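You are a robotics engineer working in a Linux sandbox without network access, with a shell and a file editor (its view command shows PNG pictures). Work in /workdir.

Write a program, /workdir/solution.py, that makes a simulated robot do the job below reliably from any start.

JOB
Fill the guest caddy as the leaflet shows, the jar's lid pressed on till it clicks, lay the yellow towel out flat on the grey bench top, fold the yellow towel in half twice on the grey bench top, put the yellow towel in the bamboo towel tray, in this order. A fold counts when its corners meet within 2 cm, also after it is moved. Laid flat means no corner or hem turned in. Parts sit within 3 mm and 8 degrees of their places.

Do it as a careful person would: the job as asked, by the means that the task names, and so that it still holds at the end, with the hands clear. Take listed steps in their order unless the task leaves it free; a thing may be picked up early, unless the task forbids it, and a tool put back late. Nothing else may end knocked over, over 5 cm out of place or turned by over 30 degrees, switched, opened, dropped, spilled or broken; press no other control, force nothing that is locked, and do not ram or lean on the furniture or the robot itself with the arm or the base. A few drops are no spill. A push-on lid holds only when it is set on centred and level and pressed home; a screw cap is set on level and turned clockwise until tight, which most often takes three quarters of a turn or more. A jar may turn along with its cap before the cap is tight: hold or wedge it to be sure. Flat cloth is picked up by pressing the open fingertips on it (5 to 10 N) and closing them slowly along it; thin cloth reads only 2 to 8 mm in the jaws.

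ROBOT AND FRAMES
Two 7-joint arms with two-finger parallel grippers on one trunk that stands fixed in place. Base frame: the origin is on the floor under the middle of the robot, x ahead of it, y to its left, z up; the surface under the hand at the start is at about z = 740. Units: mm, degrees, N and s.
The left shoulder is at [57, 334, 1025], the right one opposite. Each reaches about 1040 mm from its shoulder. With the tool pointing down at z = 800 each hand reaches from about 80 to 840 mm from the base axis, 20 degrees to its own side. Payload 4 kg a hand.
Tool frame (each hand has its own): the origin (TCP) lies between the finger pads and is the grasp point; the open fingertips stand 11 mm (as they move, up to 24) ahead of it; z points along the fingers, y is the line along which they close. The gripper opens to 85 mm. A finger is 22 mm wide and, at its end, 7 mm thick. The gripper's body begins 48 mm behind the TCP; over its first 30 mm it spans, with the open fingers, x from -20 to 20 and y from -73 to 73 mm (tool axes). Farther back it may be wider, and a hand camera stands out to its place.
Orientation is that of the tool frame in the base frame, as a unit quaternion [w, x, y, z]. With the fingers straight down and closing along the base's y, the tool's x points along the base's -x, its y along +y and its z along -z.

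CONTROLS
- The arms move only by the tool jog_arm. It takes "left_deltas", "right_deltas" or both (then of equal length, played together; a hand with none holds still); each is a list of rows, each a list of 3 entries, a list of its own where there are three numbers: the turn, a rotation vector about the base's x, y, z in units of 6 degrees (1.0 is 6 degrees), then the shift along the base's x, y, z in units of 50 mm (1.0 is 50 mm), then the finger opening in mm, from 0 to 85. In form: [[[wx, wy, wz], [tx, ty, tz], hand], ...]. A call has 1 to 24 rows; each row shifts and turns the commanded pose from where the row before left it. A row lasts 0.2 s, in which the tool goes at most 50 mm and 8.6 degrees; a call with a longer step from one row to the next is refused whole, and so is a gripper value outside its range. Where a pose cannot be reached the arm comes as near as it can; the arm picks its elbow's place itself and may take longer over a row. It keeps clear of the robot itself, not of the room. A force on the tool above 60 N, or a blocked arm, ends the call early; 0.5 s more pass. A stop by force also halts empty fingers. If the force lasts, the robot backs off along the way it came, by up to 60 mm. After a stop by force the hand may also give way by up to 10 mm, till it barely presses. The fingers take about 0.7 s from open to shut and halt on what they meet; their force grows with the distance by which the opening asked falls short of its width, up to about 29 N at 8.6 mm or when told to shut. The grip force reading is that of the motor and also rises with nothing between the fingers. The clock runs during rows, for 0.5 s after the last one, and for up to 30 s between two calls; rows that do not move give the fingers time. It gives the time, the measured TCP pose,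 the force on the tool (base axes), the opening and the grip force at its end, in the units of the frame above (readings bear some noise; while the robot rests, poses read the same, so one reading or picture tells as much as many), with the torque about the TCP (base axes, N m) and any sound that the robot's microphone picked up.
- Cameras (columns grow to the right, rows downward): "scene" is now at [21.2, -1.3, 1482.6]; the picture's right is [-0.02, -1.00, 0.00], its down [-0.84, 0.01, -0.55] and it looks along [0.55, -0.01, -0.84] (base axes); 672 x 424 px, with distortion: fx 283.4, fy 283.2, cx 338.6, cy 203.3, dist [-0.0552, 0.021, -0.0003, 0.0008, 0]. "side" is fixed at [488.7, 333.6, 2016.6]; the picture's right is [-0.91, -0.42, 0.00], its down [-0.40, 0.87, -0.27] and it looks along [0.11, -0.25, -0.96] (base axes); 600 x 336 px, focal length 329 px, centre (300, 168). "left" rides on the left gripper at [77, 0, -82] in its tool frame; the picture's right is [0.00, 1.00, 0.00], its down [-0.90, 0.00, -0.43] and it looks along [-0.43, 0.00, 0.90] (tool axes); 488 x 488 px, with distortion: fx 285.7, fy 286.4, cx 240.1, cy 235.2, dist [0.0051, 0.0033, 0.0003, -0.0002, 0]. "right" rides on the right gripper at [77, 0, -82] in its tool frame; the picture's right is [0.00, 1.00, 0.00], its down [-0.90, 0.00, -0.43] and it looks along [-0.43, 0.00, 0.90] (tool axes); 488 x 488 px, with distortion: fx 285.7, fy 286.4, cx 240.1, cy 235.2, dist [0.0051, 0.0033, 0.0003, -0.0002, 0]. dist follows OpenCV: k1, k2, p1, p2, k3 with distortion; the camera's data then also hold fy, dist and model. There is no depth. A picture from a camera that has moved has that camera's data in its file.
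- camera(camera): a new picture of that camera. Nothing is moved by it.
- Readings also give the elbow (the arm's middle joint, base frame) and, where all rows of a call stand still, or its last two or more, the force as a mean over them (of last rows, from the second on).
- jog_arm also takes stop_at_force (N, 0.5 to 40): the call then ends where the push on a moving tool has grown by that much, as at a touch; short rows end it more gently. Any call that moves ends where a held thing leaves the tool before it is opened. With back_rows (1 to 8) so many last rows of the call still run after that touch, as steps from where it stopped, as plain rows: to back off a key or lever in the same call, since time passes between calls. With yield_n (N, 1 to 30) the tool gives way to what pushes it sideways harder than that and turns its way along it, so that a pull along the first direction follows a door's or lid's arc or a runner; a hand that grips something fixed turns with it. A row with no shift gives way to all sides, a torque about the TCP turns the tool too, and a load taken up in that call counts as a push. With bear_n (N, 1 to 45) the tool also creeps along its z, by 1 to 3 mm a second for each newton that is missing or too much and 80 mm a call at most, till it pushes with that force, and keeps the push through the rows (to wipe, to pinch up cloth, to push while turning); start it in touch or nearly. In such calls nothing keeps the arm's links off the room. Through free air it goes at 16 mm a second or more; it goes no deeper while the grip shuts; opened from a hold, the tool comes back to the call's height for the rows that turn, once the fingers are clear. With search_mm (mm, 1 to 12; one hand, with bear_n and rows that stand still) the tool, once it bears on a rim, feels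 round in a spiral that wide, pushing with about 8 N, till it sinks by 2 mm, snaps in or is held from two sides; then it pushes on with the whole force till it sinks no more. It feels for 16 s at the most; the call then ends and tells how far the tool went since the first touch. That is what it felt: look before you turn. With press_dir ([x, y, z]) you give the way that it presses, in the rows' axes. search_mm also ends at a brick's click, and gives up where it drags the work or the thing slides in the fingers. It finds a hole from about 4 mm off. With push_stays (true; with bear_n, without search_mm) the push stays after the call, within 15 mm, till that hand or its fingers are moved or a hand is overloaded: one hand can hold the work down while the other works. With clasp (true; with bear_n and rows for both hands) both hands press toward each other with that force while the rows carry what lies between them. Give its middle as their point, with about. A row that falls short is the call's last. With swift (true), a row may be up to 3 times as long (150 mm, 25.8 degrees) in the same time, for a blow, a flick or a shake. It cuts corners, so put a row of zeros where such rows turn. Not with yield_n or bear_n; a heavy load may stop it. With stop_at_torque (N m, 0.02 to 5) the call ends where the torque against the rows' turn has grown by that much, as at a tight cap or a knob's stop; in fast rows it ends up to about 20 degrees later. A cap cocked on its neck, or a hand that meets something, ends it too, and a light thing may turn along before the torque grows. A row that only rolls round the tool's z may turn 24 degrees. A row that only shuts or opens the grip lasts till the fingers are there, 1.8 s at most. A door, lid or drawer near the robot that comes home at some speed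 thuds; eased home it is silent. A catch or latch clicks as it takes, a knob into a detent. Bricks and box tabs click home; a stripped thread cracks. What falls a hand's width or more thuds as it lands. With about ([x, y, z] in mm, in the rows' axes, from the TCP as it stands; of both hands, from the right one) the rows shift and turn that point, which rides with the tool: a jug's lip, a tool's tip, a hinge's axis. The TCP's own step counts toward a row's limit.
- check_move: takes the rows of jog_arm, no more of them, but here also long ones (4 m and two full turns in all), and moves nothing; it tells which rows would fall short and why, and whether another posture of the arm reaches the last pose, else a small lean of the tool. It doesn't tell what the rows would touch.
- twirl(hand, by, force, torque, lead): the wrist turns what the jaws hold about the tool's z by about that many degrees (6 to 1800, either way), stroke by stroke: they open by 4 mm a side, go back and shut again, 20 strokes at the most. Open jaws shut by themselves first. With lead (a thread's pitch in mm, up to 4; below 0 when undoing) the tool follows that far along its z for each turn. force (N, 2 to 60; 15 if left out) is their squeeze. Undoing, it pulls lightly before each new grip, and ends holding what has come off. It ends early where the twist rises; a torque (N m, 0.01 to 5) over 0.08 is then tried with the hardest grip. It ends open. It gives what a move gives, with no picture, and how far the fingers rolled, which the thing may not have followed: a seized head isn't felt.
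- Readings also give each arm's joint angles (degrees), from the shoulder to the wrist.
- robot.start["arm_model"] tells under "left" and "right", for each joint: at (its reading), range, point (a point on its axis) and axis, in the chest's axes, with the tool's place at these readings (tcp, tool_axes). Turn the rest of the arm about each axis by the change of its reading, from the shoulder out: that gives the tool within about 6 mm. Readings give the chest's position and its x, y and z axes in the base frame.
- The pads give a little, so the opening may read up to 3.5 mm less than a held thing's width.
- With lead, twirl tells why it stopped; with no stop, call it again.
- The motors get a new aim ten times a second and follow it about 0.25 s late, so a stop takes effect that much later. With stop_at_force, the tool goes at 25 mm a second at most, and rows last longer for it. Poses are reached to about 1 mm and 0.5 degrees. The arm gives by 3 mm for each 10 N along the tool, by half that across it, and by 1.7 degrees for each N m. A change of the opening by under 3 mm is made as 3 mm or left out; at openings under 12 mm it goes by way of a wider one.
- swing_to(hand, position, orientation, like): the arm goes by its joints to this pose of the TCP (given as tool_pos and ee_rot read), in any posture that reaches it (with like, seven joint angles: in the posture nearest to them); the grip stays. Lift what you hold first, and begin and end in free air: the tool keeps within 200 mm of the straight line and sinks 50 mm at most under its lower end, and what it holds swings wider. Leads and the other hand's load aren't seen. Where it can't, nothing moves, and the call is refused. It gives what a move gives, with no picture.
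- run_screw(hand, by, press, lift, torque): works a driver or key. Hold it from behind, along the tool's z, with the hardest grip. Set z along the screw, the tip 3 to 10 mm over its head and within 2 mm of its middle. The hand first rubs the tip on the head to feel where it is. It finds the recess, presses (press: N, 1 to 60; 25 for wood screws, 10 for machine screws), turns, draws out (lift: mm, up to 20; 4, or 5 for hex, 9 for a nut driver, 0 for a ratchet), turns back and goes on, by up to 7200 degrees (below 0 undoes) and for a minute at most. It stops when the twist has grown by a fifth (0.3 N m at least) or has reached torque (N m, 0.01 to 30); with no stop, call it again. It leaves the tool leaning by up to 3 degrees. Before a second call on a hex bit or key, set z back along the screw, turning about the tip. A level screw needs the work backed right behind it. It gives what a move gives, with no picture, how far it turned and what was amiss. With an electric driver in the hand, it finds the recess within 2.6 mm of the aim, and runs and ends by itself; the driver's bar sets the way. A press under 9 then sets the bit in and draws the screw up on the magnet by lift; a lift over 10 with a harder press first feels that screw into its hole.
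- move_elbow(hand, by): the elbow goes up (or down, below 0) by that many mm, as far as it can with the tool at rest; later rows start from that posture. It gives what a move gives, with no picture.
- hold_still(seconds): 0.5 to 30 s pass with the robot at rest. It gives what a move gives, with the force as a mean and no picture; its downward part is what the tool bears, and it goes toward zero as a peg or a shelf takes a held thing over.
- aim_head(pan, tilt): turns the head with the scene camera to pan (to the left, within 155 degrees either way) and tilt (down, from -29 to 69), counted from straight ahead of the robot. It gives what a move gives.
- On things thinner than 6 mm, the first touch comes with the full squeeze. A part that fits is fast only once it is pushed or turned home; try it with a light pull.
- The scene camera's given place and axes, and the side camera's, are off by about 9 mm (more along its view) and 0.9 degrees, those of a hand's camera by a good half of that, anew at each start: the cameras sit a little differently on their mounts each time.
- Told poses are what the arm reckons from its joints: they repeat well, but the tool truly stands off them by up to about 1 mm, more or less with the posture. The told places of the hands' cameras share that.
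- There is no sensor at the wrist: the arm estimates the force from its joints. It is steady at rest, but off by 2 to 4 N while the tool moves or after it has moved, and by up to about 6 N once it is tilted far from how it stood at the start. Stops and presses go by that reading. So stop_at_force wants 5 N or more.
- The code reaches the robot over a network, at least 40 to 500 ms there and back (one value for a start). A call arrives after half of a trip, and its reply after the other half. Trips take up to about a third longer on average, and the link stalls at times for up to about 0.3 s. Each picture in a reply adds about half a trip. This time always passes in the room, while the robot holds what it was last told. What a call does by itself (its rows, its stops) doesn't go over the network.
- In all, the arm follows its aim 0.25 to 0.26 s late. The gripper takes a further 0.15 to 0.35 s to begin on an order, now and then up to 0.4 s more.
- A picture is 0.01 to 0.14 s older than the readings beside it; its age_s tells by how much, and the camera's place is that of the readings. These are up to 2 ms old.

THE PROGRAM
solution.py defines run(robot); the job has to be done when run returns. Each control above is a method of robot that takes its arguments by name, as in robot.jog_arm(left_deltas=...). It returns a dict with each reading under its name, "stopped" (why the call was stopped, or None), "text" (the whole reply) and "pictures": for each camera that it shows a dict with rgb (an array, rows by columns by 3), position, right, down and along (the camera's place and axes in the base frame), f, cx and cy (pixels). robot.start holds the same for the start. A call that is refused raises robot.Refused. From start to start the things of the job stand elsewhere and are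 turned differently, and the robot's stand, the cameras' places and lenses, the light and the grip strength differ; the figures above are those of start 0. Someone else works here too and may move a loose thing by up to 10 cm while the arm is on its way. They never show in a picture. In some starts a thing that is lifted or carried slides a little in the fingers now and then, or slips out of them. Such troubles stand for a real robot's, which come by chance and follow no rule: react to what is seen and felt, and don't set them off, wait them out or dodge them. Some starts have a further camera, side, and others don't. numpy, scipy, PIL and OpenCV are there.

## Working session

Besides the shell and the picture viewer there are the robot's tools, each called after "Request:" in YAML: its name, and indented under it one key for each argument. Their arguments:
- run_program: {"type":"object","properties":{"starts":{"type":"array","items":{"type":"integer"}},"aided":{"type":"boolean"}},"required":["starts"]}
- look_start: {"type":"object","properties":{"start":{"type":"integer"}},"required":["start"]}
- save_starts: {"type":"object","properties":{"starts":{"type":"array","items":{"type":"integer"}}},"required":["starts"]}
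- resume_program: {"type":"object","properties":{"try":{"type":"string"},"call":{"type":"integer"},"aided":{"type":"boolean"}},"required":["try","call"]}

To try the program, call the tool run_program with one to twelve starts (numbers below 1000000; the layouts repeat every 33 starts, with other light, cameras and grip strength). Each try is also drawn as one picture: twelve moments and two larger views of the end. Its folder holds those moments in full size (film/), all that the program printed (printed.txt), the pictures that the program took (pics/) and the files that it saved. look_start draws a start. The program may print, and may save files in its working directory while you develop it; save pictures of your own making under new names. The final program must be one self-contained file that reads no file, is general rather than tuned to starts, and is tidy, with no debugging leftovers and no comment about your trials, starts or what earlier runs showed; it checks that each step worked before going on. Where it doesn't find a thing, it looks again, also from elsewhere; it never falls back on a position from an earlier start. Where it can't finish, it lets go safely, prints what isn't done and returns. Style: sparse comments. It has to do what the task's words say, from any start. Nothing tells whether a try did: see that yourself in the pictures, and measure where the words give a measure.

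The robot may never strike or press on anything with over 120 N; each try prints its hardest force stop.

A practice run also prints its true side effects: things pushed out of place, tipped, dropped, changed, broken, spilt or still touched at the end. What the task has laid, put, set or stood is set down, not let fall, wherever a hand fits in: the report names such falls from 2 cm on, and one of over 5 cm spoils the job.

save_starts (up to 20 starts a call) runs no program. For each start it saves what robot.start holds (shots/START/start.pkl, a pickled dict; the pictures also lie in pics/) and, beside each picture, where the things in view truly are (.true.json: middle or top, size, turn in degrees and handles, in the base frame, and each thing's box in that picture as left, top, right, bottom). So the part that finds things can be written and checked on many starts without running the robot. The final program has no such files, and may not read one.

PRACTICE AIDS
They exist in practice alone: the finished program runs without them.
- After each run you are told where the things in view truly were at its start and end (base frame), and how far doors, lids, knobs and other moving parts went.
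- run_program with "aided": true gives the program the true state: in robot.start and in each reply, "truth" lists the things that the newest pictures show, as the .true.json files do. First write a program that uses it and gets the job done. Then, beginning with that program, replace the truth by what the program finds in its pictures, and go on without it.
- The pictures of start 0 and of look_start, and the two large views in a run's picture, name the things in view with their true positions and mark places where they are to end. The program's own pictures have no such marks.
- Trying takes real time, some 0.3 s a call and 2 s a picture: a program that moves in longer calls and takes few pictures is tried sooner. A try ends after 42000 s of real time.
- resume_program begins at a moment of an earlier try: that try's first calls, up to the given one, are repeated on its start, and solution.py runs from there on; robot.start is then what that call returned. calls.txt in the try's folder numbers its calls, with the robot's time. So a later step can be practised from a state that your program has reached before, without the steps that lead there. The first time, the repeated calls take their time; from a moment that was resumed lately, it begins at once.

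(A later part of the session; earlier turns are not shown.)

```bash
cd /workdir/runs; cat > ../dev/g.sh <<'E'
#!/bin/bash
# g.sh RUNPREFIX REGEX [width]
cd /workdir/runs; for d in $1*; do grep -E "$2" $d/log.txt | sed -e 's/  */ /g' -e 's/\[ /[/g' -e "s/^/${d##*start}:/" | cut -c1-${3:-160}; done
E
chmod +x ../dev/g.sh; ../dev/g.sh 017 "Trouble|Error|> lost|ELBOW" 130; echo; ../dev/g.sh 017 "> bench" | tr -d "{}'" | sed 's/> bench//;s/, z.*//' | tr '\n' ' '; echo; for d in 017*; do echo "$d $(grep '> insert' $d/log.txt | sed -E 's/.*insert [a-z ]+ (-?[0-9.]+) .*/\1/' | tr '\n' ' ')"; done; grep -A22 "> search lid" 017_start34/log.txt | cut -c1-260 | head -24
```

```text
33:Trouble the left hand fell short of [629. 170. 869.]
33:Trouble there is no way to take the lid
33: > lost soap dish 0.0 .9, -350.2, 1445.0]
33:Trouble stopped in row 8 (left hand): the held thing left the tool; the commanded pose is now the measured one
33:Trouble something is in the way at the soap dish
34:Trouble the left hand fell short of [602. 141. 857.]
34:Trouble there is no way to take the lid
35:Trouble the left hand fell short of [568. 148. 868.]
35:Trouble there is no way to take the lid
36:Trouble the jar was missed
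36: > lost tumbler 31.6 ight_elbow: [104.0, -360.0, 1441.8]
36:Trouble stopped in row 4 (left hand): the held thing left the tool; the commanded pose is now the measured one
37:Trouble the left hand fell short of [606. 139. 868.]
37:Trouble there is no way to take the lid
40:Trouble the jar was missed
40:Trouble the jar was missed
40:Trouble the left hand fell short of [653. 110. 842.]
40:Trouble there is no way to take the lid
40: > lost soap dish 4.0 taken
40:Trouble the caddy is not where it was
41:Trouble the left hand fell short of [563. 152. 868.]
41:Trouble there is no way to take the lid
42:Trouble the left hand fell short of [592. 140. 869.]
42:Trouble there is no way to take the lid
49:Trouble the lid was missed
49:Trouble the left hand fell short of [626. 46. 868.]
63:Trouble the left hand fell short of [504. 277. 871.]
63:Trouble there is no way to take the lid

33:  front: 201.0, left: 576.0 34:  front: 183.0, left: 576.0 35:  front: 207.0, left: 570.0 36:  front: 219.0, left: 522.0 37:  front: 198.0, left: 576.0 38:  front: 195.0, left: 570.0 39:  front: 186.0, left: 576.0 40:  front: 192.0, left: 576.0 41:  front: 201.0, left: 570.0 42:  front: 180.0, left: 576.0 49:  front: 255.0, left: 474.0 63:  front: 204.0, left: 669.0 
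017_start33 0.2 0.7 0.3 2.7 0.2 -0.0 1.8 -2.6 
017_start34 2.0 0.3 -0.5 -0.2 0.1 0.1 1.0 6.0 2.0 
017_start35 -0.5 -0.4 18.9 0.8 0.2 0.7 0.9 5.5 3.9 
017_start36 -0.2 0.2 -0.5 0.6 8.2 
017_start37 0.3 1.1 0.0 -0.2 -0.1 12.9 1.4 0.1 1.9 
017_start38 0.2 0.6 0.2 0.6 12.6 0.2 1.4 0.2 2.1 
017_start39 14.7 -0.0 0.4 0.7 -0.4 0.2 8.2 5.8 3.3 
017_start40 1.0 0.8 1.2 0.8 0.2 -1.8 
017_start41 15.0 1.0 0.3 0.7 0.1 -0.4 1.6 6.6 3.0 
017_start42 1.8 2.1 1.6 1.9 1.1 2.8 2.3 8.6 2.6 
017_start49 1.0 1.3 -0.7 -0.2 0.2 0.5 1.7 7.3 2.9 
017_start63 -1.2 -0.8 -0.9 0.3 1.1 -0.0 8.3 4.8 1.3 
  > search lid [ 0.3 -0.8  1. ] [1.2 3.4 8.1] .18, 0.46, -0.09]
right_opening: 85.3
right_gripper_force: 0.1
right_joint angles: [-15.1, 0.5, -10.9, 111.2, 0.2, 68.2, 104.2]
right_elbow: [61.0, -336.1, 1446.0]
left joints allow a turn about the tool's z of: [180.0, -240.0]
the left tool went since the first touch: [0.2, -0.3, 0.2]
chest position: [-0.1, 0.2, 1024.8]
chest axes: [[1.0, 0.0, 0.0002], [0.0, 1.0, -0.0001], [-0.0002, 0.0001, 1.0]]
#140 jog_a t=261.0 w=807 {'bear_n': 42, 'press_dir': [0, 0, -1]} l [601.2 140.6 804.5] j[ 14  50 -10  77  10  53  25] F[-1.9  3.3 29.2] o47.2  {'heard': 'snap'}
  > press lid [  2.9  -2.9 -13.1] [-1.9  3.3 29.2] t_mean force: [2.95, -2.01, -0.75]
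right_ft_torque: [0.22, 0.49, -0.1]
right_opening: 85.3
right_gripper_force: 0.0
right_joint angles: [-15.0, 0.5, -10.9, 111.2, 0.2, 68.2, 104.2]
right_elbow: [61.0, -336.1, 1446.0]
left joints allow a turn about the tool's z of: [180.0, -240.0]
chest position: [-0.7, -0.1, 1024.9]
chest axes: [[1.0, 0.0, 0.0006], [0.0, 1.0, 0.0], [-0.0006, 0.0, 1.0]]
heard: snap
#141 jog_a t=262.9 w=817  l [601.7 140.7 804.4] j[ 14  50 -10  77  10  53  25] F[ 1.6 -0.4  1.2] o60.1  
#142 jog_a t=264.1 w=821  l [596.5 139.6 837.9] j[ 14  47 -11  76   9  58  26] F[ 2.5 -1.5  0.5] o60.1  
Trouble the left hand fell short of [602. 141. 857.]
```

```bash
cd /workdir/runs; ../dev/g.sh 017 "> press lid" 60 | tr '\n' ' '; echo; ../dev/g.sh 017 "heard" 400 | grep '#' | sed -E "s/^([0-9]+).*(bear_n.: [0-9]+|stop_at_force.: [0-9]+|jog_a).*'heard'/\1 \2/" | cut -c1-60 | tr '\n' ' '; echo; grep -A8 "> press lid" 017_start41/log.txt >/dev/null; grep -B0 -A3 "^heard: snap" 017_start41/log.txt | cut -c1-200; ../dev/g.sh 017 "> grip" 40 | sed -E 's/ > grip//; s/\[.*//; s/ bottle//' | awk -F: '{a[$1]=a[$1] $2} END{for(k in a) print k, a[k]}'; grep -E "> (hover|grip|plan) jar|Troub" -A1 017_start40/log.txt | head -20 | cut -c1-200
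```

```text
33: > press lid [1.3 -0.7 -2.6] [-13.5 4.8 41.3] n force: [- 34: > press lid [2.9 -2.9 -13.1] [-1.9 3.3 29.2] t_mean forc 35: > press lid [1.2 -1.5 -2.3] [-11.4 3.5 42.5] force: [-0. 37: > press lid [1.4 -1.3 -2.3] [-7.4 10. 40. ] ght_mean for 38: > press lid [2.5 -2. -26.1] [-1.3 0. 18.7] ight_ft_torqu 39: > press lid [0.7 1.3 -19.8] [-4.7 1.1 21.4] ght_ft_torqu 40: > press lid [2.4 -0.9 -29.7] [-12.9 6.9 42.1] 39, -1.12, 41: > press lid [2. -0.9 -3.2] [-5.5 4.5 40.4] orce: [-0.53, 42: > press lid [-1.3 -1. -2.4] [-6.9 -1.1 40.5] ght_ft_torq 49: > press lid [2.2 -1.8 -3.3] [-9.2 5.8 39.9] ht_ft_torque 63: > press lid [2.1 2.5 -3.1] [-8.6 2.9 40. ] ] 
33 bear_n': 42: 'snap'} 34 bear_n': 42: 'snap'} 35 bear_n': 42: 'snap'} 37 bear_n': 42: 'snap'} 38 bear_n': 42: 'snap'} 39 bear_n': 42: 'snap'} 41 bear_n': 42: 'snap'} 42 bear_n': 42: 'snap'} 49 bear_n': 42: 'snap'} 
heard: snap
#141 jog_a t=263.6 w=859  l [563.  151.8 813.4] j[15 44 -8 86  8 50 12] F[-0.5  0.3  0.5] o60.5  
#142 jog_a t=264.6 w=863  l [557.2 150.5 843.4] j[15 42 -8 85  7 54 12] F[ 0.4 -0.5  0.2] o60.5  
Trouble the left hand fell short of [563. 152. 868.]
33  green 27.6  yellow 28.0  blue 27.6  pink 28.0  jar 47.6  tumbler 50.0  lid 47.2  soap dish 4.0  soap 70.0 
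34  green 27.6  yellow 28.0  blue 28.0  pink 28.0  jar 48.0  tumbler 48.9  lid 47.6  soap dish 4.1  soap 40.5 
35  green 27.9  yellow 27.2  blue 27.5  pink 27.5  jar 47.6  tumbler 49.6  lid 47.3  soap dish 4.1  soap 70.0 
36  green 27.6  yellow 27.6  blue 27.9  pink 27.6  jar 0.0  jar 48.0  tumbler 48.4 
37  green 18.8  yellow 27.5  blue 27.5  pink 27.5  jar 46.5  tumbler 49.5  lid 47.5  soap dish 4.0  soap 40.0 
38  green 27.7  yellow 27.7  blue 27.7  pink 28.1  jar 47.9  tumbler 50.0  lid 47.9  soap dish 4.0  soap 69.8 
39  green 27.5  yellow 28.1  blue 28.1  pink 28.1  jar 47.2  tumbler 49.1  lid 47.2  soap dish 4.0  soap 70.0 
40  green 27.6  yellow 27.6  blue 27.6  pink 27.9  jar 0.0  jar 0.0  tumbler 50.1  lid 47.6  soap dish 4.0 
41  green 27.5  yellow 27.5  blue 27.5  pink 27.5  jar 46.4  tumbler 49.9  lid 48.0  soap dish 4.0  soap 40.0 
42  green 28.1  yellow 27.5  blue 28.1  pink 28.1  jar 48.1  tumbler 50.0  lid 48.1  soap dish 4.0  soap 40.0 
49  green 18.8  yellow 18.8  blue 27.6  pink 28.0  jar 46.4  tumbler 48.4  lid 0.0  lid 47.2  soap dish 4.0  soap 40.0 
63  green 27.6  yellow 27.6  blue 28.1  pink 27.6  jar 47.5  tumbler 48.5  lid 47.5  soap dish 4.1  soap 70.1 
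  > plan jar (1.5, 0.0, (0, 0, 35), 'pitch', 12, 'yaw', 75, 84, 5)
#87 jog_a t=135.2 w=346  l [547.2 475.8 886.6] j[-34  39 -39  93  42  58  84] F[-1.1  0.6  2.8] o84.8  
--
  > hover jar [538.6 473.4 769.1]  q 0.60 0.83 1.00 err [-133.4  -21.6    0.1] tilt 0 | [-8.6 -5.1  0. ]
  > plan jar (1.3, 0.0, (0, 0, 35), 'pitch', 12, 'yaw', 75, 84, 11)
#89 jog_a t=138.7 w=357  l [537.6 471.4 885.6] j[-34  38 -38  96  42  57  83] F[ 1.3 -0.2  3.3] o84.8  
--
  > hover jar [537.  461.9 769.1]  q 0.59 0.85 1.00 err [-135.   -33.1    0.1] tilt 0 | [ -1.7 -11.5   0. ]
  > plan jar (0.7, 1.5, (0, 0, 35), 'pitch', 0, 'yaw', 75, 69, 0)
#91 swing t=145.8 w=376  l [536.9 461.1 884.5] j[-31  37 -25  90  18  57 106] F[-0.4 -0.7  0.6] o84.8  
--
  > hover jar [537.7 461.7 769.1]  q 0.59 0.84 1.00 err [-134.3  -33.3    0.1] tilt 0 | [ 0.8 -0.3  0. ]
#93 jog_a t=147.0 w=380  l [538.3 462.1 822.5] j[-30  42 -23  93  20  49 104] F[-0.7  0.4  2.8] o60.1  
--
  > grip jar 0.0 [ 0.2 -0.4  0.4]
#98 jog_a t=153.8 w=398  l [537.9 461.3 790.6] j[-28  45 -21  95  22  44 102] F[0.2 1.2 2.2] o59.5  
--
Trouble the jar was missed
#100 jog_a t=155.9 w=405  l [537.4 461.1 874.6] j[-30  38 -25  90  18  56 105] F[ 1.1 -0.8  1.5] o59.5  
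--
```

```bash
cd /workdir/runs; ../dev/g.sh 017 "> gauge wide" 200 | sed -E 's/ > gauge wide//; s/ bottle//; s/\[[^]]*\] (yaw [-0-9.]+ )?q/q/; s/err \[[^]]*\]//' | awk '{s=$0; sub(/.*\| /,"",s); gsub(/[\[\]]/," ",s); split(s,v," "); if (v[1]^2+v[3]^2>4 || v[5]^2>4 || v[2]^2>1.5 || $0 ~ /q 0\.[0-6]/) print}'; ../dev/g.sh 017 "> search (green|yellow|blue|pink|jar|tumbler|soap)" 75 | tr '\n' ' '
```

```text
33: soap q 0.96 0.94 0.71  tilt 2 | [0.1 -1.4 5. ] [0. 3.7 0. ]
34: blue q 1.00 0.36 0.57  tilt 0 | [-0.2 1.4 0.2] [0.2 -0. 0.6]
34: jar q 0.71 0.10 0.65  tilt 0 | [-1.2 1.1 2.3] [-0. 0.7 0. ]
34: soap q 0.77 0.49 0.63  tilt 0 | [0.4 0. -2. ] [0. 0.3 0.8]
35: blue q 0.78 0.36 0.59  tilt 0 | [1.7 1.9 -0.5] [-0. 0.7 -0. ]
35: pink q 0.86 0.31 0.64  tilt 0 | [-0.9 -1.9 -0.2] [-0.1 -1.6 0.1]
35: jar q 0.81 0.30 0.65  tilt 0 | [-1. 1. 3.3] [0. 0.4 -0.1]
35: soap dish q 0.91 0.70 0.49  tilt 1 | [-1.3 1.3 0.3] [0. -0.6 -0.2]
35: soap q 0.88 0.80 0.66  tilt 0 | [0.1 0. -0.9] [-0. 5.1 0.1]
36: blue q 0.99 0.50 0.59  tilt 0 | [-1.7 0.4 1.9] [0.1 -0. 0.2]
37: blue q 0.89 0.52 0.73  tilt 0 | [-1.9 -0.2 1.7] [-0. -0.7 -0. ]
37: tumbler q 0.99 0.89 0.62  tilt 0 | [0.4 1.7 0.2] [-0.1 -0.3 -0. ]
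38: pink q 0.78 0.44 0.74  tilt 0 | [-0.2 0.3 1.1] [-0.1 2.3 0.2]
38: jar q 0.79 0.45 0.64  tilt 0 | [-3. 0.4 3.3] [-0.1 0.6 0. ]
39: green q 0.72 0.35 0.47  tilt 0 | [4.9 -0.4 -9.3] [0.1 -4.8 0. ]
39: pink q 0.88 0.25 0.72  tilt 0 | [-2.2 -0.3 0.8] [-0.1 -1.1 0.2]
39: jar q 0.89 0.36 0.61  tilt 0 | [0.2 0.4 1.5] [-0. 3. -0.1]
39: lid q 0.95 0.68 0.61  tilt 0 | [-1.2 0.6 2.8] [-0. 7.5 0. ]
39: soap q 0.96 0.89 0.71  tilt 1 | [1.4 0.5 4.4] [-0. 2.2 0.2]
40: green q 0.81 0.07 0.72  tilt 0 | [-3.1 0.1 1.1] [-0.1 -1.3 0.3]
40: yellow q 0.89 0.56 0.72  tilt 1 | [-2.5 0.1 1.5] [-0.1 -1.2 0.2]
40: blue q 0.90 0.56 0.68  tilt 0 | [-1.8 -0.7 1.2] [-0.1 -1.5 0.2]
40: tumbler q 0.78 0.32 0.66  tilt 0 | [-3. -0.1 5.7] [-0.2 0.8 -0. ]
40: soap dish q 0.76 0.81 0.50  tilt 1 | [-0.8 0.4 0.6] [-0. -2.2 -0.3]
41: green q 0.87 0.17 0.66  tilt 1 | [-1.2 0.2 2.7] [-0.4 -0.8 -0. ]
41: yellow q 0.80 0.61 0.73  tilt 1 | [-2.8 0.1 1. ] [-0.2 -2.3 0.4]
41: blue q 0.84 0.53 0.71  tilt 0 | [-1.5 -0.7 2.1] [-0. -1.7 0. ]
41: pink q 0.88 0.36 0.67  tilt 1 | [-1.6 -1.2 1.4] [-0.1 -1.5 0.4]
41: jar q 0.71 0.15 0.62  tilt 1 | [-2.8 0.3 5.6] [-0. 1.1 -0. ]
41: tumbler q 0.99 0.85 0.63  tilt 1 | [-1.2 -0.7 2. ] [-0. -0.3 -0. ]
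41: soap dish q 0.89 0.77 0.52  tilt 0 | [-1.4 0.3 1.5] [-0. -1.4 -0.8]
42: yellow q 0.81 0.65 0.71  tilt 1 | [-0.4 0.4 3.2] [0.1 2.4 -0.4]
42: jar q 0.86 0.66 0.64  tilt 1 | [1.3 0.7 1.4] [-0. 2.7 0.1]
42: tumbler q 0.82 0.90 0.64  tilt 0 | [-0.4 0.3 5.1] [0.2 0.6 -0.1]
42: soap dish q 0.85 0.71 0.61  tilt 0 | [-1.4 0.7 1.3] [-0. -4. 0.2]
49: green q 0.88 0.32 0.54  tilt 0 | [-1.3 -0.4 2.6] [0. 0. 0.1]
49: blue q 0.94 0.39 0.55  tilt 0 | [-1.1 -0.9 1.8] [0.1 -0.1 0.3]
49: jar q 0.70 0.19 0.62  tilt 0 | [-1.1 0.4 5.5] [-0. 5. 0.]
49: soap dish q 0.83 0.61 0.49  tilt 1 | [-1.1 -0.1 -0.9] [0. -3.8 0.1]
49: soap q 0.92 0.78 0.62  tilt 1 | [2.8 1. -1.2] [0. 1.1 -0.1]
63: green q 0.76 0.10 0.73  tilt 1 | [-3.6 0.3 5.4] [0.1 2.2 -0.3]
63: yellow q 0.73 0.58 0.73  tilt 1 | [-1.6 -0.6 4.7] [-0.1 2.6 0.3]
63: blue q 0.97 0.49 0.57  tilt 0 | [-1.9 -0.6 3.2] [-0.1 0. -0.2]
63: pink q 0.97 0.43 0.48  tilt 0 | [-2.5 -0.6 2.1] [-0.1 -0.8 -0.3]
63: jar q 0.85 0.30 0.65  tilt 0 | [-0.7 -0. 2.9] [-0. 2.9 0. ]
63: tumbler q 0.79 0.89 0.62  tilt 0 | [-0.1 -0. 3.7] [0. 2.2 -0. ]
63: lid q 0.95 0.74 0.66  tilt 1 | [-1.9 0.1 3.8] [-0. 8.1 0. ]
63: soap dish q 0.73 0.53 0.52  tilt 0 | [-2.1 -1.3 2.9] [-0.1 -1.4 -0.4]
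63: soap q 0.92 0.89 0.67  tilt 0 | [-0.7 -0.2 2.3] [-0.1 -0.7 0.5]
34: > search soap dish [-2.8 0.7 0.5] [1.3 -0.5 0.7] 2, 68.2, 104.2] 35: > search blue bottle [1.7 -4.1 0.8] [0.5 1.1 1.8] 2, 68.9, 111.8] 35: > search soap dish [-4.2 -4.3 -1.4] [3.3 -3. 6.9] 0.11, 0.21, 0.22] 35: > search soap [1.7 1.1 2.9] [-3. 1.3 8.6] torque: [0.03, 0.14, 0.21] 36: > search jar [-2.4 1.1 -3.4] [0.9 -0.2 2.9] , 68.9, 115.6] 37: > search tumbler [1.3 -1.7 1.3] [-0.9 -0.4 0.7] , 68.5, 104.4] 38: > search jar [1.1 -1.1 -0.4] [-0.7 -0.8 -1.2] 73.9, -340.1, 1445.0] 39: > search green bottle [-0.8 -0.4 13.5] [-1. 0.5 6.8] _opening: 85.1 39: > search soap dish [4.6 3.4 -1. ] [0.3 -0.2 -1.5] : [62.9, -341.0, 1445 41: > search green bottle [0.2 -0.6 -0.9] [1.7 0. 8.6] e: [0.24, -0.08, -0. 41: > search soap dish [0.8 5.1 -0.4] [-0.7 -1. 2. ] .0, 68.3, 107.0] 42: > search soap dish [-0.3 -6.6 1.6] [-1.1 -0.2 0.4] [59.2, -336.0, 1445. 49: > search soap dish [0.6 -0.1 0.6] [-0.3 1.6 3.3] 27.0, -438.0, 1426.0] 63: > search soap dish [2.1 -1.3 -0.9] [2.2 4. 6.1] orque: [0.04, -0.03, 0. 
```

```bash
cd /workdir/runs; ../dev/g.sh 017_start49 "> (survey|hover|find|grip) lid" 150; ../dev/g.sh 017_start36 "> (survey|hover|find|grip) jar" 150;  ../dev/g.sh 017 "> survey" 200 | awk '{s=$0; sub(/.*err \[/,"",s); split(s,v," "); q=$0; sub(/.* q /,"",q); split(q,w," "); if (v[1]^2+v[2]^2>9 || w[1]<0.72 || w[2]<0.3) print}' | cut -c1-120; grep -B3 -A1 "> lost tumbler" 017_start36/log.txt | cut -c1-190;  grep -B3 "> lost soap" 017_start33/log.txt | cut -c1-190; ../dev/g.sh 017 "> calibration" 140
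```

```text
49: > survey lid [635.4 275.8 754.5] q 0.87 0.96 1.00 err [0.4 0.8 0.5] tilt 0 |
49: > hover lid [635.3 275.3 754.5] q 0.93 0.97 1.00 err [0.3 0.3 0.5] tilt 0 | [-0.1 -0.4 0. ]
49: > grip lid 0.0 [0.4 -0.5 0.2]
49: > find lid [690.9 268.4 754.5] q 0.78 0.99 1.00 err [-0.1 -0.6 0.5] tilt 0 |
49: > hover lid [691.5 268.7 754.5] q 0.90 0.98 1.00 err [0.5 -0.3 0.5] tilt 0 | [0.6 0.3 0. ]
49: > grip lid 47.2 [-0.3 -0. 0.8]
36: > survey jar [531.7 400.2 769.1] q 0.58 0.86 1.00 err [-141.3 -1.8 0.1] tilt 0 |
36: > hover jar [521.7 404.3 769.1] q 0.58 0.90 1.00 err [-151.3 2.3 0.1] tilt 0 | [-10. 4. 0.]
36: > hover jar [523. 400.7 769.1] q 0.61 0.92 1.00 err [-150. -1.3 0.1] tilt 0 | [1.3 -3.6 0. ]
36: > grip jar 0.0 [0.1 -0.2 0. ]
36: > find jar [674.2 402.2 763.1] q 0.65 0.56 1.00 err [1.2 0.2 -5.9] tilt 0 |
36: > hover jar [673.8 403.5 763.1] q 0.75 0.78 1.00 err [0.8 1.5 -5.9] tilt 0 | [-0.5 1.3 0. ]
36: > grip jar 48.0 [0.2 0.3 0.5]
34: > survey green bottle [729.6 423.6 785.9] q 0.82 0.27 1.00 err [-0.4 0.6 -0.1] tilt 0 |
34: > survey jar [525.9 474.8 769.1] q 0.43 0.73 1.00 err [-130.1 -14.2 0.1] tilt 0 |
34: > survey soap [588.8 481.2 758. ] yaw 93.1 q 0.60 0.98 1.00 err [-0.2 0.2 0. ] tilt 0 |
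36: > survey jar [531.7 400.2 769.1] q 0.58 0.86 1.00 err [-141.3 -1.8 0.1] tilt 0 |
40: > survey green bottle [741.9 424.6 785.9] q 0.89 0.21 1.00 err [-0.1 0.6 -0.1] tilt 0 |
40: > survey jar [547.2 478.5 769.1] q 0.54 0.82 1.00 err [-124.8 -16.5 0.1] tilt 0 |
40: > survey lid [602.5 402.6 754.5] q 0.83 0.99 1.00 err [1.5 2.6 0.5] tilt 0 |
42: > survey blue bottle [720.3 370.4 785.9] q 0.66 0.47 1.00 err [-1.7 1.4 -0.1] tilt 0 |
63: > survey green bottle [724.5 499.1 785.9] q 0.69 0.30 1.00 err [-0.5 -0.9 -0.1] tilt 0 |
63: > survey jar [526.7 546.1 769.1] q 0.46 0.88 1.00 err [-131.3 -35.9 0.1] tilt 0 |
#121 jog_a t=216.4 w=606  l [663.3 330.3 813.5] j[-12  55 -25  68  23  62 150] F[ 1.2 -0.3  0.5] o48.4  
  > grip tumbler 48.4 [-0.4 -0.2 -0.2]
#122 jog_a t=218.0 w=615  l [663.2 330.5 907.6] j[-12  49 -27  61  21  74 152] F[-0.1 -1.  -0.2] o31.6 stopped in row 4 (left hand): the held thing left the tool; the commanded pose is now t
  > lost tumbler 31.6 ight_elbow: [104.0, -360.0, 1441.8]
left joints allow a turn about the tool's z of: [30.0, -360.0]
  > grip soap dish 4.0 [-0.1 -0.1 -0.1]
#156 jog_a t=264.4 w=878  l [504.2 463.2 873.6] j[-30  34 -21  97  15  52  91] F[-0.2 -0.9 -1.8] o4.0  
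#157 jog_a t=266.4 w=888  l [524.2 230.3 872.4] j[ -7  37 -30  95  22  54  92] F[ 1.   0.4 -1.2] o0.0 stopped in row 8 (left hand): the held thing left the tool; the commanded pose is now th
  > lost soap dish 0.0 .9, -350.2, 1445.0]
33: > calibration caddy [597.8 142.9 752.1] yaw -127.9 q 0.90 0.81 0.97 err [0.8 0.9 -0.9] tilt 0 | [-2.6 1.9 0.3 0.4 0.1 -0.3]
34: > calibration caddy [638.7 139.1 753.2] yaw 7.7 q 0.91 0.83 0.97 err [-0.3 0.1 0.2] tilt 0 | [-0.4 1.9 10.5 -0.1 0.2 -0.3]
35: > calibration caddy [605. 138.5 752.6] yaw -0.5 q 0.92 0.82 0.97 err [2. 0.5 -0.4] tilt 0 | [0.7 4.8 8.7 0.5 0. -0.5]
36: > calibration caddy [502.6 120.7 752.1] yaw -66.1 q 0.92 0.82 0.99 err [-0.4 -0.3 -0.9] tilt 0 | [-1. -1.5 5.1 -0. -0.3 -0. ]
37: > calibration caddy [568.1 158.3 752.5] yaw 157.6 q 0.93 0.81 0.97 err [-0.9 0.3 -0.5] tilt 0 | [-1.2 -0.7 0.5 -0.5 -0.1 0.1]
38: > calibration caddy [528.8 144. 752.1] yaw -112.3 q 0.94 0.81 0.97 err [-0.2 -1. -0.9] tilt 0 | [1.4 -2.9 16. -0.3 -0.1 0.4]
39: > calibration caddy [576.7 163.8 752.4] yaw 163.0 q 0.92 0.79 0.97 err [-1.3 0.8 -0.6] tilt 0 | [-3.2 2.4 3.2 -0.1 0.3 0.8]
40: > calibration caddy [609.6 111.5 751.5] yaw -171.0 q 0.87 0.73 0.98 err [1.6 0.5 -1.5] tilt 0 | [1.9 1.7 3.1 0.4 0.1 0.2]
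41: > calibration caddy [598. 160.1 751.4] yaw 23.2 q 0.91 0.83 0.98 err [1. -0.9 -1.6] tilt 0 | [-0.3 -5.6 6. -0.4 0.2 0. ]
42: > calibration caddy [552.8 152.4 751.1] yaw 176.9 q 0.93 0.79 0.98 err [-0.2 0.4 -1.9] tilt 0 | [-1.1 -2.6 -0.9 0. 0.1 -0.1]
49: > calibration caddy [660.8 36.1 751.8] yaw -6.9 q 0.93 0.84 0.98 err [-0.2 0.1 -1.2] tilt 0 | [3.6 0. 4.8 -0.1 0.4 -0.6]
63: > calibration caddy [524.4 247.3 750.3] yaw -49.0 q 0.93 0.83 0.98 err [0.4 0.3 -2.7] tilt 0 | [0.4 -2.9 -1.4 0.6 -0.2 -0.2]
```

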